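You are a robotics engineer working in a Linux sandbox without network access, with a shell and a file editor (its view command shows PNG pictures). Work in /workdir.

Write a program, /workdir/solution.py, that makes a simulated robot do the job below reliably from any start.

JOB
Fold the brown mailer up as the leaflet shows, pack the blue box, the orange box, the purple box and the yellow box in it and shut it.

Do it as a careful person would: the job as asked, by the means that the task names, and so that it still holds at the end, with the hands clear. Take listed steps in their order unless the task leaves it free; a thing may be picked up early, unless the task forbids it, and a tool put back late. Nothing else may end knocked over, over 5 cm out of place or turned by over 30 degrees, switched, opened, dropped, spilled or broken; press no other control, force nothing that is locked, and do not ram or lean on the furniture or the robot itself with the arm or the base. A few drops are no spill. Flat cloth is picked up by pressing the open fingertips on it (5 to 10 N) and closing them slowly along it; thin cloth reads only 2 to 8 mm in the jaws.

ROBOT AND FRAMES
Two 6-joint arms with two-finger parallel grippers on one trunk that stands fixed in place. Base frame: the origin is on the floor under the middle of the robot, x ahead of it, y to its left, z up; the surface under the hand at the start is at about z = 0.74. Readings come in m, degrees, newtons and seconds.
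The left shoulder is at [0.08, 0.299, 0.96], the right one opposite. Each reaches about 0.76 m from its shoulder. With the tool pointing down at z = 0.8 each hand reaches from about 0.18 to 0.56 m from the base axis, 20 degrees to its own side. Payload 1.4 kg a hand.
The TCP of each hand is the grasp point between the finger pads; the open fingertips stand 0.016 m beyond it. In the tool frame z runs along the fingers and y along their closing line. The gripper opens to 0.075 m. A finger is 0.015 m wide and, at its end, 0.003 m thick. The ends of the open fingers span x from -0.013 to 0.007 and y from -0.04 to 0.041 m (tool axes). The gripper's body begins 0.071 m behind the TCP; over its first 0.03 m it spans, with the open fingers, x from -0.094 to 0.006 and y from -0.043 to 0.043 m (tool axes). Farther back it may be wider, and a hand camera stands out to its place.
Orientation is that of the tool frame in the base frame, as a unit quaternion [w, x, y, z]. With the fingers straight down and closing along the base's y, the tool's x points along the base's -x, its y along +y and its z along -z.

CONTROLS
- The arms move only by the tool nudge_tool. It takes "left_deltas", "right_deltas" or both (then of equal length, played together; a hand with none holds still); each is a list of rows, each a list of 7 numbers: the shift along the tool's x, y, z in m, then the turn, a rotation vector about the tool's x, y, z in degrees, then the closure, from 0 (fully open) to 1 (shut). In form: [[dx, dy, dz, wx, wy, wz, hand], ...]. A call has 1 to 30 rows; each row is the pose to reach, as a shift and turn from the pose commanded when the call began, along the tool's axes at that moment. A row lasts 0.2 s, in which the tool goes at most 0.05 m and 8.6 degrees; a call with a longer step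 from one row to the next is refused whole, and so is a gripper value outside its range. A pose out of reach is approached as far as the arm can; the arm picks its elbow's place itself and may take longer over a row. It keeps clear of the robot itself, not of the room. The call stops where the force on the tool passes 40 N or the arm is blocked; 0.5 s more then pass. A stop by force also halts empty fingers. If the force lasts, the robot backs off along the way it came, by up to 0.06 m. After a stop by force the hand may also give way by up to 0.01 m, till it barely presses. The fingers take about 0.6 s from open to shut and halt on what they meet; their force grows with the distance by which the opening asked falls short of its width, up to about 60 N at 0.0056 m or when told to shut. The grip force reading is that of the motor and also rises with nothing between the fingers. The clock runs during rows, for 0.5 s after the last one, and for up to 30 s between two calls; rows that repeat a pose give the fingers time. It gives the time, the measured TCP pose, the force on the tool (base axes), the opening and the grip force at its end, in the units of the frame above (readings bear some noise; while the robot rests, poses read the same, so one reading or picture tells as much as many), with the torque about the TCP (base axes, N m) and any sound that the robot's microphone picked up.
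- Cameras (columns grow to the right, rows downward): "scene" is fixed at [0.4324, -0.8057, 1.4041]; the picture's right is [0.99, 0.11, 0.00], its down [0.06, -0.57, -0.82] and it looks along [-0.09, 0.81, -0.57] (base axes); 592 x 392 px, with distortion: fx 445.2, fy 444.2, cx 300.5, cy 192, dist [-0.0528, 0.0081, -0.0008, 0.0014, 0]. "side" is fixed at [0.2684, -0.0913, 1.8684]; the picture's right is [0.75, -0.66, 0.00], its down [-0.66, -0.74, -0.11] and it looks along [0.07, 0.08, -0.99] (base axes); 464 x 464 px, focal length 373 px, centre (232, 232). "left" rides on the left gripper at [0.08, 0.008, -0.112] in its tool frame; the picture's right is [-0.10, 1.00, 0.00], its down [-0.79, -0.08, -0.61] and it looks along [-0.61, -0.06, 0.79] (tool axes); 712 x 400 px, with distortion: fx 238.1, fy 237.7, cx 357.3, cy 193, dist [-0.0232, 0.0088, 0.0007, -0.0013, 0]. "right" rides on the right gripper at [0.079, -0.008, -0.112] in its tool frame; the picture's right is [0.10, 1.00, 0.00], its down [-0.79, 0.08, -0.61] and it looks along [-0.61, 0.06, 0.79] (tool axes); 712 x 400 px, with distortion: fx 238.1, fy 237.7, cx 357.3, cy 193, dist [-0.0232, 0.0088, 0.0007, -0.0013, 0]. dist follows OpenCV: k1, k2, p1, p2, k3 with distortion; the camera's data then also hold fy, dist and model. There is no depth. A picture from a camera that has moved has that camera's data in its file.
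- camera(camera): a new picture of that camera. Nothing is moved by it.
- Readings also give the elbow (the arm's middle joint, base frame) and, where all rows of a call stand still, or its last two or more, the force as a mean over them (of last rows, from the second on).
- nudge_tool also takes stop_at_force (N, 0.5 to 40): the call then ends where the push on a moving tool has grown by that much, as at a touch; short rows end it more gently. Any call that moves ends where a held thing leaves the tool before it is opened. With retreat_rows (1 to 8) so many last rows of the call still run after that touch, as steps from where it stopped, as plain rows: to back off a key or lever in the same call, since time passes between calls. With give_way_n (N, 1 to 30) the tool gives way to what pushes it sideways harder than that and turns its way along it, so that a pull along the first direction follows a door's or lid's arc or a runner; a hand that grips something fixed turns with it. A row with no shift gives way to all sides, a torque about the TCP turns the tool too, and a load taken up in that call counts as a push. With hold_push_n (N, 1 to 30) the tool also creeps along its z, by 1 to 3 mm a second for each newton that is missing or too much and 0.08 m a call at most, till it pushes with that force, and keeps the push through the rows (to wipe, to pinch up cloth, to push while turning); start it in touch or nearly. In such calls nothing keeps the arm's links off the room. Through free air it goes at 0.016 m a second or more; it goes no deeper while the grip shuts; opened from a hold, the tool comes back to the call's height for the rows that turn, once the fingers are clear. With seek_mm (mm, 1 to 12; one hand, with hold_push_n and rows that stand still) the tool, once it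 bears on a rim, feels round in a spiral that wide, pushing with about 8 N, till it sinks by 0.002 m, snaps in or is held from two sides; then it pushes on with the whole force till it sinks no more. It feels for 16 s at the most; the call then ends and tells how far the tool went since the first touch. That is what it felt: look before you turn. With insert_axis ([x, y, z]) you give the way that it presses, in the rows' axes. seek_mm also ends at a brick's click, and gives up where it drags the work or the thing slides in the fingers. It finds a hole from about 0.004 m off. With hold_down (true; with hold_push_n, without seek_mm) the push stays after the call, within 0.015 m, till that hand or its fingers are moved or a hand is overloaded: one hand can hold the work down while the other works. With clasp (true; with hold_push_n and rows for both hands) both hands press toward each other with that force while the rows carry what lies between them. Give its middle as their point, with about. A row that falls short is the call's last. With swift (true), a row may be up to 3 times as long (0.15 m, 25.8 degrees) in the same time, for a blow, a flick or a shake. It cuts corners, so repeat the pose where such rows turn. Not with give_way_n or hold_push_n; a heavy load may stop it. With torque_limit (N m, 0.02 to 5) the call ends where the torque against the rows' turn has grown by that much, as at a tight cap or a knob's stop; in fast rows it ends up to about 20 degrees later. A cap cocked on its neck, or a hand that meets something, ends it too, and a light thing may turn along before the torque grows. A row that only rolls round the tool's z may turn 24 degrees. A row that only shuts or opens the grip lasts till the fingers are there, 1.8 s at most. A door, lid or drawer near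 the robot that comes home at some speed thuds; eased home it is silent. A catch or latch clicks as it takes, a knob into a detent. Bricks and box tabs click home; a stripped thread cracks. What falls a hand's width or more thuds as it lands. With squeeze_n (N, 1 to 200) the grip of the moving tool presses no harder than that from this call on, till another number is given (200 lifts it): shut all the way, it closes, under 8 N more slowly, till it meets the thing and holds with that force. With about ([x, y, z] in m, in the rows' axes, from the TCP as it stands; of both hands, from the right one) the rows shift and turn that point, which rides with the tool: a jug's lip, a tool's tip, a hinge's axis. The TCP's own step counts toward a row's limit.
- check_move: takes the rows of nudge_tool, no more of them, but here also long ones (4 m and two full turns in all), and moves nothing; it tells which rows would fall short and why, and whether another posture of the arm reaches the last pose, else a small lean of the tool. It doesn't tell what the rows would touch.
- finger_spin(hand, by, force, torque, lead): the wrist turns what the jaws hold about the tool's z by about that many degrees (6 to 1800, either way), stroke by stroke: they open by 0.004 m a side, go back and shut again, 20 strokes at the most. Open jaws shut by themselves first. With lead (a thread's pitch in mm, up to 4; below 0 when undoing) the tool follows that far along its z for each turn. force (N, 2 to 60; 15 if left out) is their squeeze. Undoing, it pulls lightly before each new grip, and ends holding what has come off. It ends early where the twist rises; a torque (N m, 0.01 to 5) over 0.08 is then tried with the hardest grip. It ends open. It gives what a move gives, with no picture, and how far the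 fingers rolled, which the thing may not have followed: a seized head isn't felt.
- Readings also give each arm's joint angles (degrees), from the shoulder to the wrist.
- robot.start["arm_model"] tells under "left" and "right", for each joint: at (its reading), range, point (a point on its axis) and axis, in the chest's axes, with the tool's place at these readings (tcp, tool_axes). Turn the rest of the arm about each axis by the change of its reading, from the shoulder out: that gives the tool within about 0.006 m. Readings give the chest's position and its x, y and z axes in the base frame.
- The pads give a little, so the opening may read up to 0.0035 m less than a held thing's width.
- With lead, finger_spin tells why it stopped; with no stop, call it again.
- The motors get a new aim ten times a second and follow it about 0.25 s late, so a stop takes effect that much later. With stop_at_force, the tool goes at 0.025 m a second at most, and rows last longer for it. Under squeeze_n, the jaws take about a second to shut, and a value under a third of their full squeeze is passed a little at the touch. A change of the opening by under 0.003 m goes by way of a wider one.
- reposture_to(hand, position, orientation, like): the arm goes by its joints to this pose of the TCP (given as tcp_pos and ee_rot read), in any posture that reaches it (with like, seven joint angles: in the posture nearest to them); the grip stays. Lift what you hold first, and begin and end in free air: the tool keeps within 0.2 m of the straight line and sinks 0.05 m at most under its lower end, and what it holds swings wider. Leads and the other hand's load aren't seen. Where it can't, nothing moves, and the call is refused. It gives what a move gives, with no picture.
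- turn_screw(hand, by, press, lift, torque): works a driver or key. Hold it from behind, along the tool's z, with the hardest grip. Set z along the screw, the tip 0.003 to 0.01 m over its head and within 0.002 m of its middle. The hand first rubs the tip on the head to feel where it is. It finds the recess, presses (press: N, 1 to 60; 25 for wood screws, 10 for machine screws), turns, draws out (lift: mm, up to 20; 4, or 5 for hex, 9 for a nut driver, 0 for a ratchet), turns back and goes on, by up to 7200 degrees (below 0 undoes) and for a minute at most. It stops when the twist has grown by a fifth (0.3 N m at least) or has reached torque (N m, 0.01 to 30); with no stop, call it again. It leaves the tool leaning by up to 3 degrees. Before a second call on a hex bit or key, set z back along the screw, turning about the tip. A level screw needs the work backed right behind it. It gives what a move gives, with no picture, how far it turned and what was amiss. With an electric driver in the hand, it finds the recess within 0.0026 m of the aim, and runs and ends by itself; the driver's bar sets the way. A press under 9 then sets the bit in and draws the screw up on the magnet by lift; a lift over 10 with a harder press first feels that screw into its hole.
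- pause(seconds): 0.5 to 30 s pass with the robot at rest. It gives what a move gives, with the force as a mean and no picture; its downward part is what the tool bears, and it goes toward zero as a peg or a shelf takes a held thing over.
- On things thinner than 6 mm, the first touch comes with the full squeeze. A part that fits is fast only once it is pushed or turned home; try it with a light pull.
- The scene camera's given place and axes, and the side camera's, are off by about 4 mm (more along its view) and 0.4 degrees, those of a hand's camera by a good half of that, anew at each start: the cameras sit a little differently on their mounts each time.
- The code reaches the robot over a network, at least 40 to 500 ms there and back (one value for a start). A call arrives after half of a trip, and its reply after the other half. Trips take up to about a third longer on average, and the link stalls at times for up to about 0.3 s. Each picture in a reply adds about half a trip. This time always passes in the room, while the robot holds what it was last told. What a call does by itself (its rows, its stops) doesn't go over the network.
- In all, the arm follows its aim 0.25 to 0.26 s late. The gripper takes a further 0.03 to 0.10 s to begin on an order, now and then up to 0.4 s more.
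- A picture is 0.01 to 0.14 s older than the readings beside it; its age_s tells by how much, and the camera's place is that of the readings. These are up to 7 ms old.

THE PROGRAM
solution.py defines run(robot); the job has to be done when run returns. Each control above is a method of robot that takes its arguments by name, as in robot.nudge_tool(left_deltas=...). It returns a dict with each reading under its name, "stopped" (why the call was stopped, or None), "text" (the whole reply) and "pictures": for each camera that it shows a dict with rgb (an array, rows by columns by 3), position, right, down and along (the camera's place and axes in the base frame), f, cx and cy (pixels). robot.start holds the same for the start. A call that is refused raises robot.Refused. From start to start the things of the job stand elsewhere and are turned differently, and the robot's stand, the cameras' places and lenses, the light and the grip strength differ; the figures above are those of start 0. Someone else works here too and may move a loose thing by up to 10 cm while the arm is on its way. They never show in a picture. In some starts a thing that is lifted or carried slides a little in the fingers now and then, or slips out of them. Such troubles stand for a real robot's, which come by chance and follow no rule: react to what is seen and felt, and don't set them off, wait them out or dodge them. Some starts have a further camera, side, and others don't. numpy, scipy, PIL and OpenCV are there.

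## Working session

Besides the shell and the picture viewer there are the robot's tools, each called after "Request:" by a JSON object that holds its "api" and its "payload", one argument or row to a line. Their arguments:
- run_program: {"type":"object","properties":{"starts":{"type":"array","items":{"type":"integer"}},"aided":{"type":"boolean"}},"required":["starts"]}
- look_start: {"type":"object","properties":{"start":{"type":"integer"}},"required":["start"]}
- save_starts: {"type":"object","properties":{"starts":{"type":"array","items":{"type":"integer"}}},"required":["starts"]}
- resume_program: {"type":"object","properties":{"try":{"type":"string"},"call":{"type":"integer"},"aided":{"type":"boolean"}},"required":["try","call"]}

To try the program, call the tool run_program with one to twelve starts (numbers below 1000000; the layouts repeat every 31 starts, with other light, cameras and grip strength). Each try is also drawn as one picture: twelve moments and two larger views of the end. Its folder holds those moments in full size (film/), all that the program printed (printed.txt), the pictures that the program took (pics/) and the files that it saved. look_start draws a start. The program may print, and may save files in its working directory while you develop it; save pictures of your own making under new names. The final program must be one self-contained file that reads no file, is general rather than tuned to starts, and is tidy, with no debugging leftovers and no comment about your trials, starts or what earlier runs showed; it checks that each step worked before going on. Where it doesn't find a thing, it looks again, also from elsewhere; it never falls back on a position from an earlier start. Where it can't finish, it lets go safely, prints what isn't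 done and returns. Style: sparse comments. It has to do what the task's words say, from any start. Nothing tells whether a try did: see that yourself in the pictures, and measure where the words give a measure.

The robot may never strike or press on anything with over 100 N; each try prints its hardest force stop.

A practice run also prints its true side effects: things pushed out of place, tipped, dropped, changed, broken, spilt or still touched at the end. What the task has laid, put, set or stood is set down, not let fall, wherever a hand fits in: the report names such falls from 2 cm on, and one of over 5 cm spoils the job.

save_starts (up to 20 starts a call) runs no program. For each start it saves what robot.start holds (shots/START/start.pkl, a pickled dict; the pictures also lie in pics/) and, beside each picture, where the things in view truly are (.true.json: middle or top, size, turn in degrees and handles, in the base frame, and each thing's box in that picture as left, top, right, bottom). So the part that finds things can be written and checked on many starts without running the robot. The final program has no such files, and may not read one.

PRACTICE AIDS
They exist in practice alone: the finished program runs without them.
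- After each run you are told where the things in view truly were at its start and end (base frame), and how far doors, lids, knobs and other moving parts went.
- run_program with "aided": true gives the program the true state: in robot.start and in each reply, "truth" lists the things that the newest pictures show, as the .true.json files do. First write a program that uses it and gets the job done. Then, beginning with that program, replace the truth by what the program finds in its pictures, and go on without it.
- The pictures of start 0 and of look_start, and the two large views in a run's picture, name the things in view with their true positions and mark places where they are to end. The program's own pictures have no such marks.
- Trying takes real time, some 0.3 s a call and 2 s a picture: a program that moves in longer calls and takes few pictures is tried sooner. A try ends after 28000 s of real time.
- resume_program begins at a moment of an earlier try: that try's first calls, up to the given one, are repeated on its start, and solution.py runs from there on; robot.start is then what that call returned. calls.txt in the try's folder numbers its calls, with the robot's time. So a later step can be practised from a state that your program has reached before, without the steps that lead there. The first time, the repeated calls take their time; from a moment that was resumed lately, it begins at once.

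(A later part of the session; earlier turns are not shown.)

```bash
cd /workdir && cat src/f_fold.py
```

```text
# ---------------------------------------------------------------- folding moves

class Folder(Rig):
    """The single folds. Each one bends its crease well past the angle wanted, since the card springs back."""

    def hold(self, seconds):
        self.robot.pause(seconds=seconds)

    def hover(self, s):
        return self.at(s, 185, -25, 110, -70, 15, 0, 50)

    def pin(self, s, u, v, hand, force=18):
        def at(w, down=0):
            return self.at(s, u, v, w, *hand, push=(0, 0, -down))
        self.go(s, at(85), at(14))
        self.go(s, at(3), at(6, force / 2), step=4)
        self.go(s, at(6, force))

    def unpin(self, s):
        goal = self.arm[s].goal
        self.go(s, goal.shifted(0 * Z), goal.shifted(0.08 * Z), step=15)

    def prise(self, s):
        """Lifts an inner wall by friction on its edge, so that it stays ajar; gives the table's height as felt."""
        def at(u, w, inward=0, up=0, tilt=8):
            return self.at(s, u, 0, w, -90, 24, tilt, 40, 1, push=(-inward, 0, up))
        for _ in range(6):
            self.go(s, at(227, 12))
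            self.go(s, at(226, 7), at(226, 1), at(226, 1.5, 0, -3), at(218, 1.5, 5, -3), step=4)
            edge, _, floor = self.fingertip(s)
            self.go(s, at(edge, 4, 6), at(edge - 2, 20, 6.5, 0.5, 2), at(edge - 8, 33, 8.5, -2, -2), step=7, wait=3)
            if abs(self.fingertip(s)[0] - edge + 9) < 8:
                self.go(s, at(edge - 1, 15, 6), at(edge, 11), at(228, 11), step=6)
                return floor - 3
        raise Failed("an inner wall would not come off the table")

    def raise_inner(self, s):
        """Bends an inner wall up at its outer crease, to serve as a handle."""
        def at(u, w, inward=0, up=0, tilt=55):
            return self.at(s, u, 0, w, -90, 10, tilt, 32, 1, push=(-inward, 0, up))
        self.go(s, at(230, 70, tilt=10))
        self.pin(-s, -40, 0, (-90, 12, 10), 18)
        self.go(s, at(228, 25, tilt=8))
        self.look(s)
        floor = self.prise(s)
        self.go(s, at(232, floor + 8))
        self.unpin(-s)
        self.pin(-s, -121, 0, (-90, 10, 29), 12)
        self.go(s, *[at(*point) for point in ((226, floor + 5), (212, floor + 5, 1), (198, 12, 2, 2), (187, 19, 2, 3),
                                              (177, 26, 3, 3), (166, 29, 4, 2), (155, 28, 4.5, 1))], step=6)
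        self.hold(3)
        self.go(s, at(175, 25), at(215, 20), at(230, 70, tilt=20), step=15)
        self.unpin(-s)

    def handle(self, s, lean, gap=0, w=22, tilt=0, down=0):
        return self.at(s, 159 + gap / 5 + tilt / 3, 0.4 * lean - 3, w, -90, lean, tilt, gap, push=(0, 0, -down))

    def take_handles(self, lean):
        self.both(lambda s: [self.handle(s, lean, 70), self.handle(s, lean)], wait=3)

    def rock(self, name, *stages, wait=0):
        """Tips the held blank over a crease. A stage is an angle and a shift ahead and up."""
        point, axis = self.crease(name)
        lean = -5 if name == "front" else 35
        self.both(lambda s: [self.handle(s, lean).turned(point, axis, -angle).shifted(vec(ahead, 0, up) * MM)
                             for angle, ahead, up in stages], wait=wait)

    def break_walls(self):
        """Lets the table bend the front and back walls far enough for a finger to get under them."""
        ahead = (0.465 - self.belief["pose"][0]) / MM
        self.both(lambda s: [self.handle(s, 0, 70, 80)])
        self.take_handles(-5)
        self.rock("front", (0, 0, 15), (30, ahead / 2, 45), (35, ahead, 40), (35, ahead, 0), (55, ahead, 0),
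                  (72, ahead, 0), wait=3)
        self.rock("front", (60, ahead, 30), (30, ahead / 2, 30), (0, 0, 15), (0, 0, 0))
        self.both(lambda s: [self.handle(s, -5, 70)])
        self.take_handles(35)
        self.rock("back", (30, -15, 0), (56, -30, 0), (30, -15, 0), (0, 0, 0), (0, 23, 0))
        self.belief.x[0] += 23 * MM

    def drop_handle(self, s):
        self.go(s, self.handle(s, 35, 70), self.handle(s, 25, 70, 85))

    def pin_base(self, s, u=35):
        self.pin(s, u, -3, (-90, 27, 8, 30), 16)

    def brace(self, s, u=50):
        """Pins the floor and leans the fingers on the front wall, so that it can't tip inward."""
        self.pin(s, u, -20, (-65, 19, 4), 16)
        self.go(s, self.at(s, u, -20, 6, -65, 29, 4, push=(0, 0, -16)))

    def carry(self, x, y, yaw=-90):
        """Slides the mailer to a new place by its handles."""
        self.both(lambda s: [self.handle(s, 30, 70, 80)])
        self.take_handles(30)
        self.belief.x[:3] = x, y, np.radians(yaw)
        self.both(lambda s: [self.handle(s, 30, w=25), self.handle(s, 30)], step=8, swing=2)
        self.both(lambda s: [self.handle(s, 30, 70), self.handle(s, 30, 70, 80)])

    def behind_lid(self, angle, u=64, force=0):
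        radius = np.interp(angle, [50, 90, 135, 145], [176, 150, 70, 46])
        return self.at(-1, u, HALF_DEPTH + radius * cos(angle), 2 + radius * sin(angle), -90,
                       np.interp(angle, [15, 70], [25, 0]), np.interp(angle, [50, 125, 150], [60, 55, 28]),
                       push=(0, -force * sin(angle), force * cos(angle)))

    def fold_back(self):
        """The right hand holds the blank down while the left one sweeps the lid over."""
        at = self.behind_lid
        self.go(-1, self.at(-1, 180, 100, 100, -90, 20, 45), at(12, 150), at(4, 130), at(4))
        self.go(-1, *[at(angle, force=1.5) for angle in range(12, 83, 10)], at(60), at(40), step=20)
        self.unpin(1)
        self.pin(1, 139, -20, (-90, 18, 30), 16)
        self.go(-1, *[at(angle, force=1.5) for angle in range(60, 121, 10)], step=15)
        self.go(-1, at(135, force=3), at(145, force=8), step=10)
        self.go(-1, at(152, force=15), at(160, force=21), step=3)
        self.hold(10)
        self.go(-1, *[at(angle) for angle in range(145, 59, -10)], at(60, 185), step=15)

    def ease_lid(self, s=-1):
        """Tips the upright lid back a little, to make room for the wrists."""
        def at(u, v):
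            return self.at(s, u, v, 135, -90, 25, 10)
        self.go(s, self.hover(s), at(150, -20), at(70, -10), at(70, 84), at(70, 20), self.hover(s), step=20)

    def fold_front(self):
        def at(angle, force=0, clear=0):
            v, w = (-55 * cos(angle), 55 * sin(angle) - 14) if angle < 90 else (-42 * cos(angle), 42 * sin(angle))
            return self.at(-1, 30, v - HALF_DEPTH - 2 - clear, max(10, 2 + w), 0, 38,
                           np.interp(angle, [30, 120], [-20, -5]), push=(0, force * sin(angle), force * cos(angle)))
        self.unpin(1)
        self.pin(1, 50, 23, (-90, 36, 12), 18)
        self.go(-1, self.at(-1, 90, -130, 70, 0, 35, -20), at(28, 0, 22))
        self.go(-1, at(28, 1), *[at(angle, 6) for angle in (50, 70, 90, 110, 130, 140)], step=9)
        self.go(-1, at(150, 12), at(155, 18), at(162, 24), step=3)
        self.hold(10)
        self.go(-1, at(140), *[at(angle, 0, 8) for angle in (120, 100, 80, 60)],
                self.at(-1, 60, -110, 85, 0, 35, -20), step=15)

    def nudge_front(self, start, end, force):
        def at(v, w=38, push=0):
            return self.at(-1, 80, v, w, 0, 38, -8, push=(0, push, 0))
        self.go(-1, at(start, 90), at(start))
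        self.go(-1, at(end, push=force), at(start), step=8)
        self.go(-1, at(start, 90))

    def fold_ear(self, s, name):
        def at(angle, force=0, up=0, out=0):
            side = 1 if name == "back ear" else -1
            radius = np.interp(angle, [-60, 0, 60], [40, 40, 36] if side > 0 else [46, 36, 36])
            hand = (-90, np.interp(angle, [10, 45, 80], [-3, 14, 42]), np.interp(angle, [-45, -10, 20, 60], [38, 31, 32, 39])) if side > 0 else (
                0, 42, np.interp(angle, [-60, 0, 40, 110], [-18, -30, -25, -7]))
            return self.at(s, 100 + radius * cos(angle) + 5 * sin(angle) + out,
                           side * (57 - radius * sin(angle) + 5 * cos(angle)),
                           np.interp(angle, [0, 90], [20 + 2 * side, 27]) + up, *hand,
                           push=(-force * sin(angle), -side * force * cos(angle), 0))
        self.go(s, at(0, 0, 65, 35), at(-70, 0, 55, 35), at(-70, 0, 5, 8), at(-65))
        self.go(s, at(-45), at(-20, 0.5), *[at(angle, 1.5) for angle in range(0, 141, 20)], step=10)
        self.hold(5)
        self.go(s, at(110), at(80), at(55), at(50, 0, 60, 25), step=15)

    def square_walls(self):
        """Pushes the front and back walls upright again, till their ears stand on the floor."""
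        at = self.behind_lid
        self.go(-1, at(66, 185), at(66), at(80), at(98, force=1), at(80), at(68), at(68, 185), step=20)
        self.go(-1, self.hover(-1))
        self.nudge_front(-88, -60, 3)

    def raise_outer(self, s):
        def at(angle, gap=0, force=0, up=0):
            return self.at(s, HALF_WIDTH + 55 * cos(angle) + 1, 6, 22 + 55 * sin(angle) + up, -90, 35, 0, gap,
                           push=(-force * sin(angle), 0, force * cos(angle)))
        self.go(s, self.handle(s, 35, 70, 80), self.handle(s, 35, 70))
        self.go(s, at(0), wait=3)
        self.go(s, *[at(angle, 0, 2.5) for angle in range(15, 91, 15)], step=8)
        self.hold(3)
        self.go(s, at(65), at(45))
        self.go(s, at(45, 50), at(45, 50, up=50))

    def roll_side(self, s):
        """One finger rolls the inner wall over the ears while the other backs the outer wall; then they pinch."""
        def at(u, w, gap=0, tilt=0, out=0, up=0):
            return self.at(s, u, 4, w, -90, 36, tilt, gap, -1, push=(out, 0, up))
        self.go(s, at(175, 115, 50, 10), at(170, 75, 50, 22))
        self.go(s, *[at(u, w, 50, 22, out, up) for u, w, out, up in (
            (140, 76, -1, 0), (110, 88, -2, 0), (85, 84, -2, -1), (70, 70, -1.5, -3), (65, 58, 0, -5), (66, 45, 1, -4))],
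            step=8, wait=3)
        self.go(s, at(73, 33, 42, 14, 1, -4), at(82, 28, 28, 0, 0, -3), step=8)
        self.go(s, at(100, 28), wait=4)
        self.go(s, at(100, 28), wait=4, squeeze_n=7)
        for w in (24, 18, 12): self.go(s, at(100, w, 0, 0, 3, -14), step=2, wait=2); D.say('    ',[D.A.get(k) for k in('ro','rt','ri')], D.log[-1][3]['right_finger_force'])
        self.go(s, at(100, 14))
        self.go(s, at(85, 14, 30), at(85, 85, 30), squeeze_n=200)

    def press_side(self, s):
        """Presses on the rolled wall; tells how many of its tabs clicked home."""
        def at(w, force=0):
            return self.at(s, 98, 0, w, -25, 25, push=(0, 0, -force))
        self.go(s, at(85), at(68))
        self.go(s, at(58), at(60, 10), step=4)
        self.go(s, at(60, 26), wait=5)
        self.go(s, at(60), at(85))
```

```bash
cd /workdir && cat src/c_model.py src/dev.py exp/common.py exp/e26.py build.py
```

```text
# ---------------------------------------------------------------- mailer model
# The mailer's frame, in mm: x to its right, y toward its lid, z up from the table.

CARD = 3.0
HALF_DEPTH, HALF_WIDTH, HEIGHT, LID = 56.5, 103.2, 55.0, 109.8


def mirrored(half):
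    return half + [(-u, v) for u, v in half[::-1]]


def cut_panels():
    """name: (parent, point of its crease, axis of its crease, outline when flat)"""
    panels = {
        "base": (None, (0, 0), X, mirrored([(103.2, -56.5), (103.2, 56.5)])),
        "front": ("base", (0, -56.5), -X, mirrored(
            [(4, -101), (9, -105), (11, -111.5), (101, -111.5), (101, -56.5)])),
        "back": ("base", (0, 56.5), X, mirrored([(101, 56.5), (101, 111.5)])),
        "lid": ("back", (0, 111.5), X, mirrored([(93, 111.5), (93, 221.3)])),
        "flap": ("lid", (0, 221.3), X, mirrored(
            [(87.5, 221.3), (87.5, 250), (86, 257.5), (82, 263.6), (76, 267.7), (68.5, 269.2)])),
    }
    ear = [(100, 59.3), (149, 59.3), (152, 62.3), (152, 93.7), (127.5, 107.6), (100, 109.3)]
    for s in (-1, 1):
        for name, parent, u, outline in (
                ("front ear", "front", 100, [(u, -v) for u, v in ear[::-1]]),
                ("back ear", "back", 100, ear),
                ("outer", "base", 103.2, [(103.2, -57.5), (158.3, -57.5), (158.3, 57.5), (103.2, 57.5)]),
                ("top", ("outer", s), 158.3, [(158.3, -53.3), (165.2, -53.3), (165.2, 53.3), (158.3, 53.3)]),
                ("inner", ("top", s), 165.2, [(165.2, -53.3), (218, -50.2), (218, 50.2), (165.2, 53.3)]),
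                ("wing", "lid", 91.8, [(91.8, 114), (103, 117), (113, 124), (122, 134), (130, 146),
                                       (138, 160), (138, 197.5), (91.8, 214)])):
            panels[name, s] = (parent, (s * u, 0), -s * Y, [(s * u, v) for u, v in outline][::s])
    return panels


PANELS = cut_panels()
NAMES = list(PANELS)
INDEX = {name: i for i, name in enumerate(NAMES)}
PARENT = [INDEX.get(panel[0], -1) for panel in PANELS.values()]
PIVOT = vec([(*panel[1], CARD / 2) for panel in PANELS.values()]) * MM
AXIS = vec([panel[2] for panel in PANELS.values()])
OUTLINE = [vec(panel[3]) for panel in PANELS.values()]


def carried_by():
    carried = np.eye(len(NAMES), dtype=bool)
    for i in range(1, len(NAMES)):
        carried[i] |= carried[PARENT[i]]
    return carried


def panel_masks():
    masks = np.zeros((len(NAMES), 600, 600), np.uint8)
    for mask, outline in zip(masks, OUTLINE):
        cv2.fillPoly(mask, [np.round((outline + 300) * 8).astype(np.int32)], 1, shift=3)
    return masks.astype(bool)


def edge_points(step=4):
    owner, points, outward = [], [], []
    for i, outline in enumerate(OUTLINE):
        for a, b in zip(outline, np.roll(outline, -1, 0)):
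            count = int(np.linalg.norm(b - a) / step)
            for p in [a + (b - a) * (k + 0.5) / count for k in range(count)]:
                if not (abs(p[0]) > 217 and 16 < abs(p[1]) < 43):
                    owner.append(i)
                    points.append((*p, CARD / 2))
                    outward.append(unit([b[1] - a[1], a[0] - b[0], 0]))
    return np.array(owner), vec(points) * MM, vec(outward)


CARRIED = carried_by()
MASKS = panel_masks()
EDGE_OWNER, EDGE_POINT, EDGE_OUT = edge_points()


class Shape:
    """The panels' places for a pose (x, y, yaw) and crease angles in radians."""

    def __init__(self, pose, angles):
        self.R, self.t = np.empty((len(NAMES), 3, 3)), np.empty((len(NAMES), 3))
        self.R[0], self.t[0] = expm(Z * pose[2]), (pose[0], pose[1], TABLE)
        for i in range(1, len(NAMES)):
            R, t = self.R[PARENT[i]], self.t[PARENT[i]]
            self.R[i] = R @ expm(AXIS[i] * angles[i])
            self.t[i] = t + (R - self.R[i]) @ PIVOT[i]

    def place(self, owner, points):
        return self.direct(owner, points) + self.t[owner]

    def direct(self, owner, directions):
        return np.einsum("...ij,...j->...i", self.R[owner], directions)

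    def cast(self, origin, rays):
        """Distance along each ray to each panel; infinite where it misses."""
        o = np.einsum("kji,kj->ki", self.R, origin - self.t)[:, None]
        d = rays @ self.R
        reach = (CARD / 2 * MM - o[..., 2]) / (d[..., 2] + 1e-12)
        uv = np.clip((o[..., :2] + reach[..., None] * d[..., :2]) / MM + 300.5, 0, 599).astype(int)
        hit = MASKS[np.arange(len(NAMES))[:, None], uv[..., 1], uv[..., 0]]
        return np.where(hit & (reach > 0), reach, np.inf)


import pickle, time, base64, traceback, zlib
np.set_printoptions(precision=1, suppress=True, linewidth=220)
SHORT = {'front wall':'F','back wall':'B','lid':'L','tuck flap':'T'}
for _s in ('left','right'):
    for _a,_b in (('front ear','fe'),('back ear','be'),('outer wall','o'),('wall top','t'),('inner wall','i'),('lid wing','w')): SHORT[_s+' '+_a]=_s[0]+_b
KNOWN=('time_s','tcp_pos','ee_rot','contact_force','wrist_torque','finger_gap','finger_force','joint angles','elbow','chest','joints allow')
FING={}; BIAS=vec(.0025,-.0018,0)
class Dev:
    def __init__(s, robot):
        s.r=robot; s.start=robot.start; s.Refused=robot.Refused; s.n=0; s.log=[]; s.marks={}; s.rig=None; s.out=open('dev.txt','w'); s.truth=robot.start.get('truth',[]); s.views=[]; s.t0=time.time(); s.T={}; s.m0=99; s.A0={}; s.keep=s.out
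        s.take(robot.start)
    def take(s,r):
        s.truth=r.get('truth',[])
        for t in s.truth: s.T[t['name']]=t
        s.A={SHORT[t['name'][13:]]:t['now'] for t in s.truth if 'now' in t}
        M=s.T.get('brown mailer')
        if M and M['tilt']<4:
            ev=turn(Z,M['yaw'])[:,1]
            for t in s.truth:
                k=SHORT.get(t['name'][13:],'')
                if k[1:] in('fe','be','w'):
                    a=vec(t['axis'])*(1 if k[0]=='l' else -1); g=np.degrees(np.arctan2(a[2],a@ev))
                    s.A.setdefault({'fe':'F','be':'B','w':'BL'}[k[1:]],((-g if k[1]=='f' else g)+60)%360-60)
    def say(s,*a): print(' '.join(map(str,a)).replace('-0 ','0 ').replace('-0)','0)'),file=s.out,flush=True)
    def tr(s):
        ch={k:v for k,v in sorted(s.A.items()) if abs(v-s.A0.get(k,0))>1.5}; s.A0.update(ch); o=' '.join('%s%.0f'%kv for kv in ch.items())
        for t in s.truth:
            if t['name']=='brown mailer' and s.rig is not None:
                m=np.r_[s.rig.local(vec(t["centre"])+BIAS),wrap(t['yaw']-np.degrees(s.rig.belief['pose'][2]))]
                if abs(m-getattr(s,'m0',99)).max()>1.6: s.m0=m; o='M(%.0f %.0f %.0f y%.0f)%s '%(*m,' tilt%s'%t['tilt'] if t.get('tilt') else '')+o
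        return o
    def __getattr__(s,name):
        f=getattr(s.r,name)
        def call(**kw):
            r=f(**kw); s.n+=1; s.take(r)
            s.log.append((s.n,name,kw,{k:v for k,v in r.items() if k!='pictures'},{k:(a.sent,a.aim) for k,a in s.rig.arm.items()},s.rig.belief.x.copy()))
            if name=='nudge_tool':
                o='%d'%s.n
                for k,a in s.rig.arm.items():
                    a.read(r)
                    if a.name+'_deltas' in kw:
                        P=a.pose(); k2=FING.get(k,0)*-k; g=s.rig.local(a.goal.p+k2*a.goal.R[:,1]*a.goal.gap/2*MM); p=s.rig.local(P.p+k2*P.R[:,1]*P.gap/2*MM); F=s.rig.local(a.force*MM)-s.rig.local(0*X)
                        o+=' %s(%.0f %.0f %.1f)e(%.0f %.0f %.0f)F(%.0f %.0f %.0f)g%.0f'%(a.name[0].upper(),*p,*(p-g),*F,a.gap)
                o+=''.join(' MISS%.0f'%(a.miss*1000) for a in s.rig.arm.values() if a.name+'_deltas' in kw and a.miss>.002)
                ex=[l for l in r['text'].split('\n') if not any(k in l.split(':')[0] for k in KNOWN+('mean force',))]
                s.say(o,s.tr(),*ex)
            return r
        return call
    def mark(s,name):
        s.marks[name]=(s.n,dump(s.rig)); s.say('== mark',name,s.n,'real %.0f'%(time.time()-s.t0))
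def plain(o):
    if isinstance(o,(Belief,Chain,Arm,Pose)): return ('@'+type(o).__name__,plain({k:v for k,v in o.__dict__.items() if not(isinstance(o,Arm) and k in('belief','chain'))}))
    if isinstance(o,dict): return {k:plain(v) for k,v in o.items()}
    return o
def unplain(o):
    if isinstance(o,tuple) and o and isinstance(o[0],str) and o[0][0]=='@':
        c=globals()[o[0][1:]]; x=c.__new__(c); x.__dict__.update(unplain(o[1])); return x
    if isinstance(o,dict): return {k:unplain(v) for k,v in o.items()}
    return o
def dump(rig): return zlib.compress(pickle.dumps(plain({k:v for k,v in rig.__dict__.items() if k not in('robot','heard')})))
def restore(cls,blob,robot):
    rig=cls.__new__(cls); rig.__dict__.update(unplain(pickle.loads(zlib.decompress(blob)))); rig.robot=robot; rig.heard=''
    for a in rig.arm.values(): a.belief=rig.belief; a.chain=rig.belief.chains[a.name]
    return rig
def nm(n): return {'front':'F','back':'B','lid':'L','flap':'T'}.get(n,n) if isinstance(n,str) else 'lr'[n[1]>0]+''.join(w[0] for w in n[0].split())
def est(B): return ' '.join('%s%.0f(%.0f)'%(nm(n),B.angle(n),B.spread(n)) for n in NAMES if abs(B.angle(n))>1)
_view=Rig.view
def view(self,name,picture=None):
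    v=_view(self,name,picture); d=dict(v.__dict__); d['rgb']=cv2.imencode('.png',v.rgb.astype(np.uint8))[1]
    D.views.append((D.n,d,dump(self),D.truth)); D.say('   pic#%d'%(len(D.views)-1),v.name,D.tr()); return v
Rig.view=view
_at=Rig.at
def at(self,s,u,v,w,camera,lean=0,tilt=0,gap=0,finger=0,push=(0,0,0)):
    FING[s]=finger; return _at(self,s,u,v,w,camera,lean,tilt,gap,finger,push)
Rig.at=at
def dev_run(robot,cls,body,state=None):
    global D
    D=Dev(robot)
    if state: D.n,blob=pickle.loads(base64.b64decode(state)); D.rig=restore(cls,blob,D)
    else: D.rig=cls(D)
    try: body(D.rig)
    except Exception as e: D.out=D.keep; D.say('EXC',repr(e),[(f.name,f.lineno) for f in traceback.extract_tb(e.__traceback__)][1:])
    D.mark('end'); pickle.dump((D.log,D.marks,D.views),open('log.pkl','wb'))
def mv(s,*p,**k):
    D.rig.go(s,*p,**k)
def mv2(f,**k):
    D.rig.both(f,**k)
def calib(r):
    if D.n: return
    B=r.belief
    V=[r.view(n,p) for n,p in r.robot.start['pictures'].items()]
    B.x[:3]=locate_blank([v for v in V if v.name in r.fixed])[0]
    for v in V: B.absorb(v)
    for a in [(130,-20,120,-80,0,10),(110,20,70,0,25),(110,30,80,45,18,-18),(90,0,50,-80,10,42),(130,20,60,-45,30)]:
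        r.move({s:[r.at(s,*a)] for s in(-1,1)}); D.say(r.look(-1),r.look(1))
    D.say([np.degrees(B[h,'zero']) for h in HANDS],[B[h,'mount']*1000 for h in HANDS])
    D.mark('calib')
def now(n): return D.T['brown mailer '+n]['now'] if D.T else 0
def mute(): D.keep=D.out; D.out=open('full.txt','a')
def loud(*a): print(*a,file=getattr(D,'keep',None),flush=True)
def pin(r,s,u,v,N=18,cam=0,lean=35,gap=65):
    h=lambda w,N=0: r.at(s,u,v,w,cam,lean,0,gap,push=(0,0,-N))
    mv(s,h(40),h(12)); mv(s,h(3),h(6,N),step=4)
def unpin(r,s,up=40):
    g=r.arm[s].goal; mv(s,g.shifted(0*Z),g.shifted(up*MM*Z),step=15)
def fix(r,o=(.0025,-.0018)):
    if D.T: t=D.T['brown mailer']; r.belief.x[:3]=t['centre'][0]+o[0],t['centre'][1]+o[1],np.radians(t["yaw"]-.2)
def snap(r,name,*who):
    r.move({s:[r.hover(s)] for s in who or(-1,1)}); mute()
    for n in(-1,1,'scene'): r.view(n)
    D.out=D.keep; D.mark(name)
def full():
    D.m0=99; return D.tr()+' '.join('%s%.0f'%kv for kv in sorted(getattr(D,'A0',{}).items()) if abs(kv[1]-LAST.get(kv[0],0))>2 and not LAST.update([kv]))
LAST={}
def body(r):
    fix(r); s=1
    r.roll_side(s); r.press_side(s)
    for n in('outer','top','inner'):
        for k in(-1,1): r.belief.expect((n,k),90,5)
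    snap(r,'rolled',1)
import sys,glob,pickle,base64
exp=sys.argv[1]
src=''.join(open(f).read() for f in sorted(glob.glob('src/?_*.py')))
if exp=='final':
    open('solution.py','w').write(src.rstrip()+'\n');sys.exit()
state=None
if len(sys.argv)>2:
    d=glob.glob('runs/'+sys.argv[2]+'*')[0];m=pickle.load(open(d+'/log.pkl','rb'))[1][sys.argv[3]];state=base64.b64encode(pickle.dumps(m)).decode();print(d,'call',m[0])
src+=open('src/dev.py').read()+open('exp/common.py').read()+open(f'exp/{exp}.py').read()+f'\ndef run(robot):\n    dev_run(robot,globals().get("Job",Rig),body,{state!r})\n'
compile(src,'solution.py','exec');open('solution.py','w').write(src)
```

```bash
cd /workdir && cat src/b_chain.py src/d_vision.py src/z_job.py; cat dry.py; cat lg fm sh.py ev.py lib.py; cat exp/e24.py
```

```text
# ---------------------------------------------------------------- arm model

TIP = vec(0, 0, 0.016)
SAG = np.radians([0, 0.07, 0.05, 0.35, 0.4, 0])    # gear flex per N m
PLAY = np.radians([0.18, 0, 0, 0, 0.08, 0.08])     # backlash that gravity doesn't take up
DRAG = np.radians([0.25, 0.55, 0.55, 0.45, 0.42, 0.43])    # lag from friction
STIFFNESS = vec(80, 80, 80, 10, 10, 10)
USUAL_LOAD = vec(0, 9, 5, 0.7, 0, 0)


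class Chain:
    """Kinematics of one arm up to the middle of its fingertips."""

    def __init__(self, model, chest, chest_axes):
        C = vec(chest_axes).T
        self.used = [i for i, a in enumerate(model["axis"]) if np.linalg.norm(a) > 0.5]
        self.axis = unit(vec(model["axis"])[self.used] @ C.T)
        self.point = vec(model["point"])[self.used] @ C.T + chest
        self.at = np.radians(model["at"])[self.used]
        self.low, self.high = np.radians(model["range"])[self.used].T
        self.R = Rotation.from_matrix(C @ vec(model["tool_axes"]).T).as_matrix()
        self.tip = C @ vec(model["tcp"]) + chest + self.R @ TIP

    def fk(self, q):
        R, t = np.eye(3), np.zeros(3)
        axes, points = np.empty((6, 3)), np.empty((6, 3))
        for i, angle in enumerate(q - self.at):
            axes[i], points[i] = R @ self.axis[i], R @ self.point[i] + t
            R = R @ expm(self.axis[i] * angle)
            t = points[i] - R @ self.point[i]
        return R @ self.tip + t, R @ self.R, axes, points

    def ik(self, p, R, q, low=None, high=None):
        low, high = (self.low, self.high) if low is None else (low, high)
        q = np.clip(q, low, high)
        for _ in range(40):
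            p0, R0, axes, points = self.fk(q)
            miss = np.r_[p - p0, 0.05 * logm(R @ R0.T)]
            J = np.r_[cross(axes, p0 - points).T, 0.05 * axes.T]
            for _ in range(2):
                step = np.linalg.solve(J.T @ J + 1e-6 * np.eye(6), J.T @ miss)
                J[:, ((q <= low) & (step < 0)) | ((q >= high) & (step > 0))] = 0
            size = abs(step).max()
            if size < 1e-4:
                break
            q = np.clip(q + step * min(1, 0.3 / size), low, high)
        return q, np.linalg.norm(miss)

    def yielding(self, q, push):
        p, _, axes, points = self.fk(q)
        return (cross(axes, p - points) @ push[:3] + axes @ push[3:]) * (1 / STIFFNESS + SAG)

    def load(self, q):
        p, R, axes, at = self.fk(q)
        mass = vec(0, 1.4, 1.0, 0.45, 0.4, 0.7)
        where = vec(at[0], (at[1] + at[2]) / 2, (at[2] + at[3]) / 2, at[4], at[5],
                    p + R @ vec(-0.044, 0, -0.106))
        moment = vec([mass[j:] @ (where[j:] - at[j]) for j in range(6)])
        return 9.8 * (cross(moment, -Z) * axes).sum(1) - USUAL_LOAD


# ---------------------------------------------------------------- seeing

HANDS = ("left", "right")
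CAMERAS = HANDS + ("scene", "side")


class View:
    """A picture and where its camera really stood."""

    def __init__(self, name, picture, q=None, slack=None):
        self.name, self.q, self.slack = name, q, slack
        self.rgb = np.asarray(picture["rgb"], np.float32)
        self.told_at = vec(picture["position"])
        axes = vec([picture[k] for k in ("right", "down", "along")]).T
        self.told_R = Rotation.from_matrix(axes).as_matrix()
        self.at, self.R = self.told_at, self.told_R
        self.focal = vec(picture["f"], picture.get("fy", picture["f"]))
        self.centre = vec(picture["cx"], picture["cy"]) - 0.5
        self.dist = vec(picture.get("dist", np.zeros(5)))

    def project(self, points):
        c = (points - self.at) @ self.R
        x, y = np.moveaxis(c[..., :2] / np.maximum(c[..., 2:], 0.01), -1, 0)
        k1, k2, p1, p2, k3 = self.dist
        r = np.minimum(x * x + y * y, 4)
        gain = 1 + r * (k1 + r * (k2 + r * k3))
        return np.stack([x * gain + 2 * p1 * x * y + p2 * (r + 2 * x * x),
                         y * gain + 2 * p2 * x * y + p1 * (r + 2 * y * y)], -1) * self.focal + self.centre

    def shows(self, points, margin=4):
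        px = self.project(points)
        size = vec(self.rgb.shape[1::-1])
        return ((points - self.at) @ self.R[:, 2] > 0.02) & ((px > margin) & (px < size - 1 - margin)).all(-1)

    def colours(self, px):
        px = np.clip(px, -9, 2000).astype(np.float32)
        return cv2.remap(self.rgb, px[..., 0], px[..., 1], cv2.INTER_LINEAR)


def warmth(rgb):
    """Above zero on card, well below on the green table, about zero on grey."""
    r, g, b = np.moveaxis(rgb, -1, 0)
    return (r - 0.6 * g - 0.4 * b) / (r + g + 20)


class Belief:
    """Gaussian estimate of the mailer's pose and creases and of the errors of arms and cameras."""

    def __init__(self, chains):
        self.chains, self.part = chains, {}
        sigma = []
        blocks = [("pose", [0.02, 0.02, 0.1]), ("angles", [1e-4] * len(NAMES)),
                  ("jitter", np.radians([0.12, 0.08, 0.08, 0.15, 0.15, 0.15]))]
        for name in CAMERAS:
            blocks.append(((name, "bloom"), [0.5]))
            if name in HANDS:
                blocks += [((name, "zero"), np.radians([0.8, 0.8, 0.8, 2, 2, 3])),
                           ((name, "sag"), 0.5 * SAG + 1e-7),
                           ((name, "mount"), [0.002] * 3 + [0.004] * 3)]
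            else:
                blocks.append(((name, "mount"), [0.005] * 3 + [0.007] * 3))
        for key, values in blocks:
            self.part[key] = np.arange(len(sigma), len(sigma) + len(values))
            sigma += list(values)
        self.prior = vec(sigma)
        self.x, self.P = np.zeros(len(sigma)), np.diag(self.prior ** 2)

    def __getitem__(self, key):
        return self.x[self.part[key]]

    def reset(self, index, value, sigma):
        self.x[index] = value
        self.P[index, :] = 0
        self.P[:, index] = 0
        self.P[index, index] = np.square(sigma)

    def expect(self, name, degrees, spread):
        self.reset(self.part["angles"][INDEX[name]], np.radians(degrees), np.radians(spread))

    def loosen(self, mm, degrees):
        index = self.part["pose"]
        self.P[index, index] += np.square([mm * MM, mm * MM, np.radians(degrees)])

    def angle(self, name):
        return np.degrees(self["angles"][INDEX[name]])

    def spread(self, name):
        i = self.part["angles"][INDEX[name]]
        return np.degrees(np.sqrt(self.P[i, i]))

    def shape(self):
        return Shape(self["pose"], self["angles"])

    def joint_error(self, hand, q):
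        return self[hand, "zero"] + (SAG + self[hand, "sag"]) * self.chains[hand].load(q)

    def seat(self, view):
        """Puts the view's camera in its estimated place; gives the twists that each unknown adds."""
        mount = self[view.name, "mount"]
        spin, slide = np.zeros((2, len(self.x), 3))
        R = np.eye(3)
        if view.name in HANDS:
            chain = self.chains[view.name]
            p0, R0 = chain.fk(view.q)[:2]
            q = view.q + self.joint_error(view.name, view.q) - PLAY * view.slack + self["jitter"]
            p, R, axes, points = chain.fk(q)
            view.at = p + R @ (R0.T @ (view.told_at - p0) + mount[:3])
            view.R = R @ expm(mount[3:]) @ R0.T @ view.told_R
            for key, gain in (("jitter", 1), ((view.name, "zero"), 1),
                              ((view.name, "sag"), chain.load(view.q)[:, None])):
                spin[self.part[key]], slide[self.part[key]] = gain * axes, gain * cross(points, axes)
        else:
            view.at, view.R = view.told_at + mount[:3], expm(mount[3:]) @ view.told_R
        index = self.part[view.name, "mount"]
        slide[index[:3]], spin[index[3:]], slide[index[3:]] = R.T, R.T, cross(view.at, R.T)
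        return spin, slide

    def contours(self, view, shape):
        """Points of the panels' edges that stand against the background."""
        owner = EDGE_OWNER
        points, outward = shape.place(owner, EDGE_POINT), shape.direct(owner, EDGE_OUT)
        normal = shape.R[owner][:, :, 2]
        across = unit(cross(cross(normal, outward), points - view.at))
        across *= np.sign((across * outward).sum(1))[:, None]
        reach = np.linalg.norm(points - view.at, axis=1)
        seen = shape.cast(view.at, unit(points - view.at)).min(0) > reach - 0.004
        points = points + normal * (CARD / 2 * MM * np.sign((normal * across).sum(1)))[:, None]
        beside = points + across * (0.001 + 3 * reach / view.focal[0])[:, None]
        free = np.isinf(shape.cast(view.at, unit(beside - view.at)).min(0))
        keep = seen & free & view.shows(points)
        return owner[keep], points[keep], across[keep]

    def linearise(self, view):
        spin, slide = self.seat(view)
        shape = self.shape()
        owner, points, across = self.contours(view, shape)
        px = view.project(points)
        flow = np.stack([view.project(points + 1e-4 * axis) - px for axis in (X, Y, Z)], -1) / 1e-4
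        along = unit(np.einsum("nij,nj->ni", flow, cross(across, points - view.at)))
        normal = along[:, ::-1] * [1, -1]
        gradient = np.einsum("ni,nij->nj", normal, flow)
        flip = np.sign((gradient * across).sum(1))[:, None]
        normal, gradient = normal * flip, gradient * flip
        moment = cross(points, gradient)
        J = -(moment @ spin.T + gradient @ slide.T)
        J[:, self.part["pose"]] = np.c_[gradient[:, :2], cross(points - shape.t[0], gradient)[:, 2]]
        every = np.arange(len(NAMES))
        axes, pivots = shape.direct(every, AXIS), shape.place(every, PIVOT)
        J[:, self.part["angles"]] = (moment @ axes.T + gradient @ cross(pivots, axes).T) * CARRIED[owner]
        J[:, self.part[view.name, "bloom"]] = 1
        return px + normal * self[view.name, "bloom"], normal, J

    def absorb(self, view):
        """Fits the estimate to a picture; gives the number of edge points that agree."""
        self.reset(self.part["jitter"], 0, self.prior[self.part["jitter"]])
        x0, L = self.x.copy(), np.linalg.cholesky(self.P)
        for shrink in (1, 0.7, 0.45, 0.25, 0.12, 0, 0):
            px, normal, J = self.linearise(view)
            if len(px) < 8:
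                self.x = x0
                return 0
            K = J @ L
            window = np.clip(3 * shrink * np.linalg.norm(K, axis=1), 2.5, 40)
            offset, found = find_edges(view, px, normal, window)
            z = np.linalg.solve(L, self.x - x0)
            target, scale = offset + K @ z, 0.25 * window
            for _ in range(4):
                weight = found / (1 + ((target - K @ z) / scale) ** 2) / (1 + scale) ** 2
                H = np.eye(len(z)) + K.T @ (K * weight[:, None])
                z = np.linalg.solve(H, K.T @ (weight * target))
            self.x = x0 + L @ z
        self.P = L @ np.linalg.solve(H, L.T)
        self.P = (self.P + self.P.T) / 2
        self.seat(view)
        return int((found & (abs(target - K @ z) < 1)).sum())


def find_edges(view, px, normal, window):
    """Offsets along the normals to where card gives way to the table."""
    half = np.ceil(window.max()) + 4
    s = np.arange(-half, half + 0.1, 0.5)
    w = warmth(view.colours(px[:, None] + normal[:, None] * s[:, None]))
    inside, outside, s = w[:, :-12], w[:, 12:], s[6:-6]
    drop = (w[:, 4:-8] - w[:, 8:-4]) * (inside > 0.03) * (outside < -0.04) * (inside - outside > 0.12)
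    score = drop * np.exp(-0.7 * (s / window[:, None]) ** 2) * (abs(s) <= window[:, None])
    best, rows = score.argmax(1), np.arange(len(px))
    near = w[rows[:, None], best[:, None] + np.arange(13)]
    share = np.clip((near - near[:, -1:]) / (near[:, :1] - near[:, -1:] + 1e-9), 0, 1)
    return s[best] + 0.5 * share.sum(1) - 3.25, score.max(1) > 0.03


def locate_blank(views):
    """Rough pose of the flat blank, by matching its outline to the table seen from above."""
    cell = 0.006
    x, y = np.meshgrid(np.arange(-0.15, 1.0, cell), np.arange(-0.7, 0.7, cell))
    ground = np.stack([x, y, np.full_like(x, TABLE)], -1)
    evidence = np.zeros(x.shape, np.float32)
    for view in views:
        w = warmth(view.colours(view.project(ground))) * view.shows(ground)
        evidence += (w > 0.04) * 1.0 - (w < -0.04)
    best = (-np.inf, None)
    for yaw in range(0, 360, 4):
        blank = np.zeros((105, 105), np.uint8)
        for outline in OUTLINE:
            corners = outline @ turn(Z, yaw)[:2, :2].T * MM / cell + 52
            cv2.fillPoly(blank, [np.round(corners * 8).astype(np.int32)], 1, shift=3)
        ring = cv2.dilate(blank, np.ones((9, 9))) - blank
        template = (blank / blank.sum() - ring / ring.sum()).astype(np.float32)
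        _, score, _, (i, j) = cv2.minMaxLoc(cv2.matchTemplate(evidence, template, cv2.TM_CCORR))
        if score > best[0]:
            best = (score, vec(x[j + 52, i + 52], y[j + 52, i + 52], np.radians(wrap(yaw))))
    return best[1], best[0] / len(views)


class Job(Folder):
    pass


"""dry.py exp [x y yaw] : kinematic dry run of exp body"""
from lib import *
from scipy.spatial import cKDTree
import io
def cyl(a,b,r,n=10,d=.012):
    a,b=vec(a),vec(b);z=unit(b-a);x=unit(np.cross(z,[.3,.5,.81]));y=np.cross(z,x);t=np.linspace(0,2*np.pi,n,endpoint=False)
    ring=np.outer(np.cos(t),x)+np.outer(np.sin(t),y)
    return np.vstack([a+(b-a)*k+r*ring for k in np.linspace(0,1,int(np.linalg.norm(b-a)/d)+2)]+[a+.5*r*ring,b+.5*r*ring])
def hand_pts(gap,s):
    F=[]
    for d in np.arange(0,78,4.):
        lo=-8-.66*d; th=3+.25*d
        for x in np.linspace(lo,7,int((7-lo)/5)+1):
            for k in(-1,1): F+=[(x,k*gap/2,-d),(x,k*(gap/2+th),-d)]
    Bd=[(x,y,z) for x in np.linspace(-94,6,11) for y in np.linspace(-43,43,9) for z in(-87,-101)]
    o=np.vstack([vec(Bd)*MM,cyl((-.044,0,-.1),(-.044,0,-.21),.03),cyl((-.02,0,-.128),(.088,-s*.008,-.128),.013,6,.008)])
    return vec(F)*MM,o
def arm_pts(ch,q,gap,s):
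    p,R,ax,pt=ch.fk(q);F,H=hand_pts(gap,s)
    A=np.vstack([cyl(pt[4]+.01*ax[4],pt[4]-.06*ax[4],.031),cyl(pt[3]-.035*ax[3],pt[3]+.035*ax[3],.033),cyl(pt[3],pt[4]-.03*ax[4],.03),cyl(pt[2],pt[3],.033),cyl(pt[2]-.04*ax[2],pt[2]+.04*ax[2],.04)])
    return F@R.T+p,H@R.T+p,A,cyl(pt[1],pt[2],.035)
def boxd(P,lo,hi): return np.linalg.norm(np.maximum(0,np.maximum(vec(lo)-P,P-vec(hi))),axis=1).min()
import os; VERB=os.environ.get('F')
CO,_v,_u=np.nonzero(MASKS[:,::3,::3]); CP=np.c_[_u*3-300,_v*3-300,0*_u+1.5]*MM
class Fake:
    Refused=RuntimeError
    def __init__(s,n=16):
        s.start=pickle.load(open(f'shots/{n}/start.pkl','rb')); s.rep=dict(s.start); s.n=0; s.T={}; s.A=__import__('collections').defaultdict(lambda:90); s.frames=[]; s.quiet=False; s.out=s.keep=None
    def say(s,*a):
        if not s.quiet: print(*a)
    def mark(s,n): s.say('== mark',n)
    def tr(s): return ''
    def pause(s,**k): return s.rep
    def nudge_tool(s,**kw):
        s.n+=1; r=s.rig; bad=[]; arms={}
        for k,a in r.arm.items():
            rows=kw.get(a.name+'_deltas')
            if rows:
                d=np.diff(np.vstack([np.zeros(7),rows]),axis=0)
                Rs=[np.eye(3)]+[expm(np.radians(w[3:6])) for w in rows]
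                if np.linalg.norm(d[:,:3],axis=1).max()>.05 or max(np.linalg.norm(logm(u.T@v)) for u,v in zip(Rs,Rs[1:]))>.15: bad.append('LONGROW')
                m=max(a.trace,key=lambda t:t[1])
                if m[1]>.001: bad.append('%s MISS %.0f q%s'%(a.name,m[1]*1000,np.degrees(m[0]).round()))
                lim=min(min((t[0]-a.chain.low).min(),(a.chain.high-t[0]).min()) for t in a.trace)
                if lim<.06 and m[1]<=.001: bad.append('%s LIMIT'%a.name)
                ld=np.degrees(a.chain.yielding(a.aim,a.goal.push))
                ld=abs(np.degrees(a.lead(a.goal.push))).max()/(abs(ld).max()+1e-9)
                if 0<ld<.93: bad.append('LEAD%.2f'%ld)
                arms[k]=a.trace; a.trace=[]
                s.rep[a.name+'_joint angles']=np.insert(np.degrees(a.aim),2,0); s.rep[a.name+'_finger_gap']=a.goal.gap*MM
        n=max(map(len,arms.values())); da=dc=dt=9; touch={}; tree=cKDTree(r.belief.shape().place(CO,CP))
        for i in sorted(set(list(range(0,n,3))+[n-1])):
            P={k:arm_pts(a.chain,*( (arms[k][i][0],arms[k][i][2]) if k in arms else (a.sent,a.goal.gap)),k) for k,a in r.arm.items()}
            da=min(da,cKDTree(np.vstack(P[1])).query(np.vstack(P[-1]),distance_upper_bound=.06)[0].min())
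            for k in arms:
                dc=min(dc,boxd(np.vstack(P[k][:3]),(-.08,-.44,.80),(.168,.44,.85))); P[k]=arm_pts(r.arm[k].chain,arms[k][i][3],arms[k][i][2],k)
                for j,lim in((0,.003),(1,.012),(2,.015)):
                    d,ix=tree.query(P[k][j],distance_upper_bound=lim)
                    for o in set(CO[ix[d<lim]]):
                        if j or VERB: key='LR'[k>0]+'fha'[j]+':'+nm(NAMES[o]); touch[key]=min(touch.get(key,9),d[d<lim][CO[ix[d<lim]]==o].min())
                dt=min(dt,np.vstack(P[k][1:3])[:,2].min()-TABLE)
        if da<.035: bad.append('arms %.0f'%(da*1000))
        if dc<.035: bad.append('chest %.0f'%(dc*1000))
        if dt<.015: bad.append('table %.0f'%(dt*1000))
        bad+=['%s %.0f'%(k,v*1000) for k,v in touch.items()]
        s.frames.append((P,r.belief.x.copy()))
        if bad:
            fr=[f for f in traceback.extract_stack() if f.name not in('move','mv','mv2','nudge_tool','go','both')][-1]
            s.warn=getattr(s,'warn',0)+1
            if s.warn<40: print(s.n,'%s:%d'%(fr.name,fr.lineno),*bad)
        s.rep.update(text='',stopped=None); return s.rep
def _rows(self,poses,f=Arm.rows):
    self.trace=[];sv=self.solve
    def solve(pose,seed):
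        q,m=sv(pose,seed); self.trace.append((q+self.chain.yielding(q,pose.push),m,pose.gap,q)); return q,m
    self.solve=solve; o=f(self,poses); del self.solve; return o
Arm.rows=_rows
def draw(r,calls,out='v/a.png'):
    from mont import mont
    ims=[]
    for c in calls:
        P,x=r.robot.frames[c-1]; r.belief.x=x; sh=r.belief.shape()
        L=lambda p:(p-vec(*x[:2],TABLE))@expm(Z*x[2])/MM
        for i,j,oy in((0,1,270),(0,2,370),(1,2,370)):
            im=np.full((400,500,3),255,np.uint8); px=lambda p:np.round(L(p)[:,[i,j]]*[1,-1]+[250,oy]).astype(np.int32)
            for k,col in((-1,(200,100,0)),(1,(0,0,200))):
                for u,v in px(np.vstack(P[k])): cv2.circle(im,(int(u),int(v)),1,col,-1)
            for n,o in enumerate(OUTLINE): cv2.polylines(im,[px(sh.place(n,np.c_[o,0*o[:,0]+1.5]*MM))],True,(0,120,0),1,cv2.LINE_AA)
            cv2.putText(im,str(c),(3,14),0,.5,(0,0,0)); ims.append(im)
    mont(ims,3,.8,out)
def make(x=.38,y=0,yaw=-90):
    global D
    D=Fake(); r=D.rig=globals().get('Job',Rig)(D); r.belief.x[:3]=(x,y,np.radians(yaw))
    r.look=lambda *a,**k:200; r.view=lambda *a:None
    for s,a in r.arm.items():
        a.q=a.solve(r.at(s,170,0,100,-45,20),a.q)[0]; D.rep[a.name+'_joint angles']=np.insert(np.degrees(a.q),2,0); a.adopt()
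    return r
if __name__=='__main__':
    for f in('common',sys.argv[1]): exec(compile(open(f'exp/{f}.py').read(),f,'exec'))
    calib=loud=lambda *a:0
    r=make(*map(float,sys.argv[2:5])); body(r); print(D.n,'calls')
    if sys.argv[5:]: draw(r,list(map(int,sys.argv[5:])))
#!/bin/bash
d=$(ls -d runs/${1}* | tail -1); cut -c1-${2:-190} $d/dev.txt
#!/bin/bash
d=$(ls -d runs/${1}* | tail -1); python3 -c "
import cv2;im=cv2.imread('$d/film.png');cv2.imwrite('v/a.png',im[${2:-0}:${3:-600}])"
import sys,glob,pickle,cv2,numpy as np
from mont import mont
d=sorted(glob.glob('runs/'+sys.argv[1].replace('.','')+'*'))[-1];V=pickle.load(open(d+'/log.pkl','rb'))[2];ims=[]
for k in sys.argv[4:]:
    n,v,_,_=V[int(k)];im=cv2.imdecode(v['rgb'],1)[...,::-1].copy()
    if v['name'] in('scene','side'):
        import zlib;x=pickle.loads(zlib.decompress(V[int(k)][2]))['belief'][1]['x'];c=(np.r_[x[:2],.8]-v['told_at'])@v['told_R'];u=c[:2]/c[2]*v['focal']+v['centre'];z=c[2]/v['focal'][0]/.0009
        im=cv2.warpAffine(im,np.array([[z,0,280-z*u[0]],[0,z,200-z*u[1]]]),(560,400),flags=cv2.INTER_CUBIC)
    else: im=im[:,76:636].copy()
    cv2.putText(im,'#%s call %d'%(k,n),(3,14),0,.5,(0,255,255),1);ims.append(im)
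mont(ims,int(sys.argv[2]),float(sys.argv[3]),'v/a.png')
from lib import *
from mont import mont
def overlay(v,B):
    im=np.ascontiguousarray(v.rgb[...,::-1].astype(np.uint8)); B.seat(v); sh=B.shape()
    for n,o in enumerate(OUTLINE):
        P=sh.place(n,np.c_[o,0*o[:,0]+1.5]*MM); P=np.vstack([np.linspace(a,b,12) for a,b in zip(P,np.roll(P,-1,0))])
        ok=v.shows(P)&(sh.cast(v.at,unit(P-v.at)).min(0)>np.linalg.norm(P-v.at,axis=1)-.004)
        for p in v.project(P)[ok]: cv2.circle(im,tuple((p*8).astype(int)),7,(255,0,255),-1,cv2.LINE_AA,3)
    return im
if __name__=='__main__':
    L=load(sys.argv[1]); ims=[]
    for i in map(int,sys.argv[2:]):
        v,r,tr=getview(L[2][i]); B=r.belief; B.loosen(5,2)
        A={}
        for l in L[0]:
            if l[0]<=L[2][i][0]:
                for t in l[3]['truth']:
                    if 'now' in t: A[SHORT[t['name'][13:]]]=t['now']
                    if t['name']=='brown mailer': M=t
        for n in NAMES[1:]: B.expect(n,A.get(nm(n),B.angle(n)),4)
        k=B.absorb(v); print(i,v.name,k,(B.x[:2]-M['centre'][:2])*1000,np.degrees(B.x[2])-M['yaw'],' '.join('%s%+.0f(%.0f)'%(nm(n),B.angle(n)-A.get(nm(n),0),B.spread(n)) for n in NAMES[1:] if B.spread(n)<3))
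        ims.append(overlay(v,B))
    mont(ims,2,.9,'v/a.png')
import pickle,glob,zlib,time,sys
for _f in sorted(glob.glob('/workdir/src/?_*.py')): exec(compile(open(_f).read(),_f,'exec'))
exec(open('/workdir/src/dev.py').read())
def load(k):
    d=sorted(glob.glob('/workdir/runs/'+k+'*'))[-1]; return pickle.load(open(d+'/log.pkl','rb'))
def getview(V):
    n,d,blob,tr=V; v=View.__new__(View); v.__dict__.update(d); v.rgb=cv2.imdecode(d['rgb'],1).astype(np.float32); return v,restore(globals().get('Job',Rig),blob,None),tr
def body(r):
    E=r.belief.expect
    def q(f,*a): mute(); f(*a); D.out=D.keep; D.A0={}; D.m0=99; D.say(f.__name__,*a,D.tr())
    if D.n<75:
        q(r.break_walls); E('front',34,5); E('back',16,5); q(r.drop_handle,1); q(r.pin_base,1); q(r.drop_handle,-1); snap(r,'rocked',-1); fix(r,(0,0))
        r.fold_back(); E('back',90,5); snap(r,'back',-1); assert D.A['B']>75; fix(r,(0,0))
    if D.n<106:
        r.ease_lid(); E('back',84,3); r.fold_front(); E('front',90,5); snap(r,'front',-1); assert D.A['F']>75; fix(r,(0,0))
    if D.n<120:
        q(r.unpin,1); q(r.carry,.395,-.02); snap(r,'moved'); fix(r,(0,0))
    if D.n<135:
        for s in(1,-1):
            s<0 and q(r.unpin,s); mv(s,r.hover(s)); fix(r,(0,0)); q(r.brace,-s)
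            for n in('back ear','front ear'): q(r.fold_ear,s,n); E((n,s),80,5)
            snap(r,'ears%d'%s,s)
        assert D.A['lfe']>60
        q(r.square_walls); snap(r,'square',-1); fix(r,(0,0))
    r.roll_side(-1)
    for n in('outer','top','inner'): E((n,-1),90,5)
    snap(r,'rolled',-1)
```

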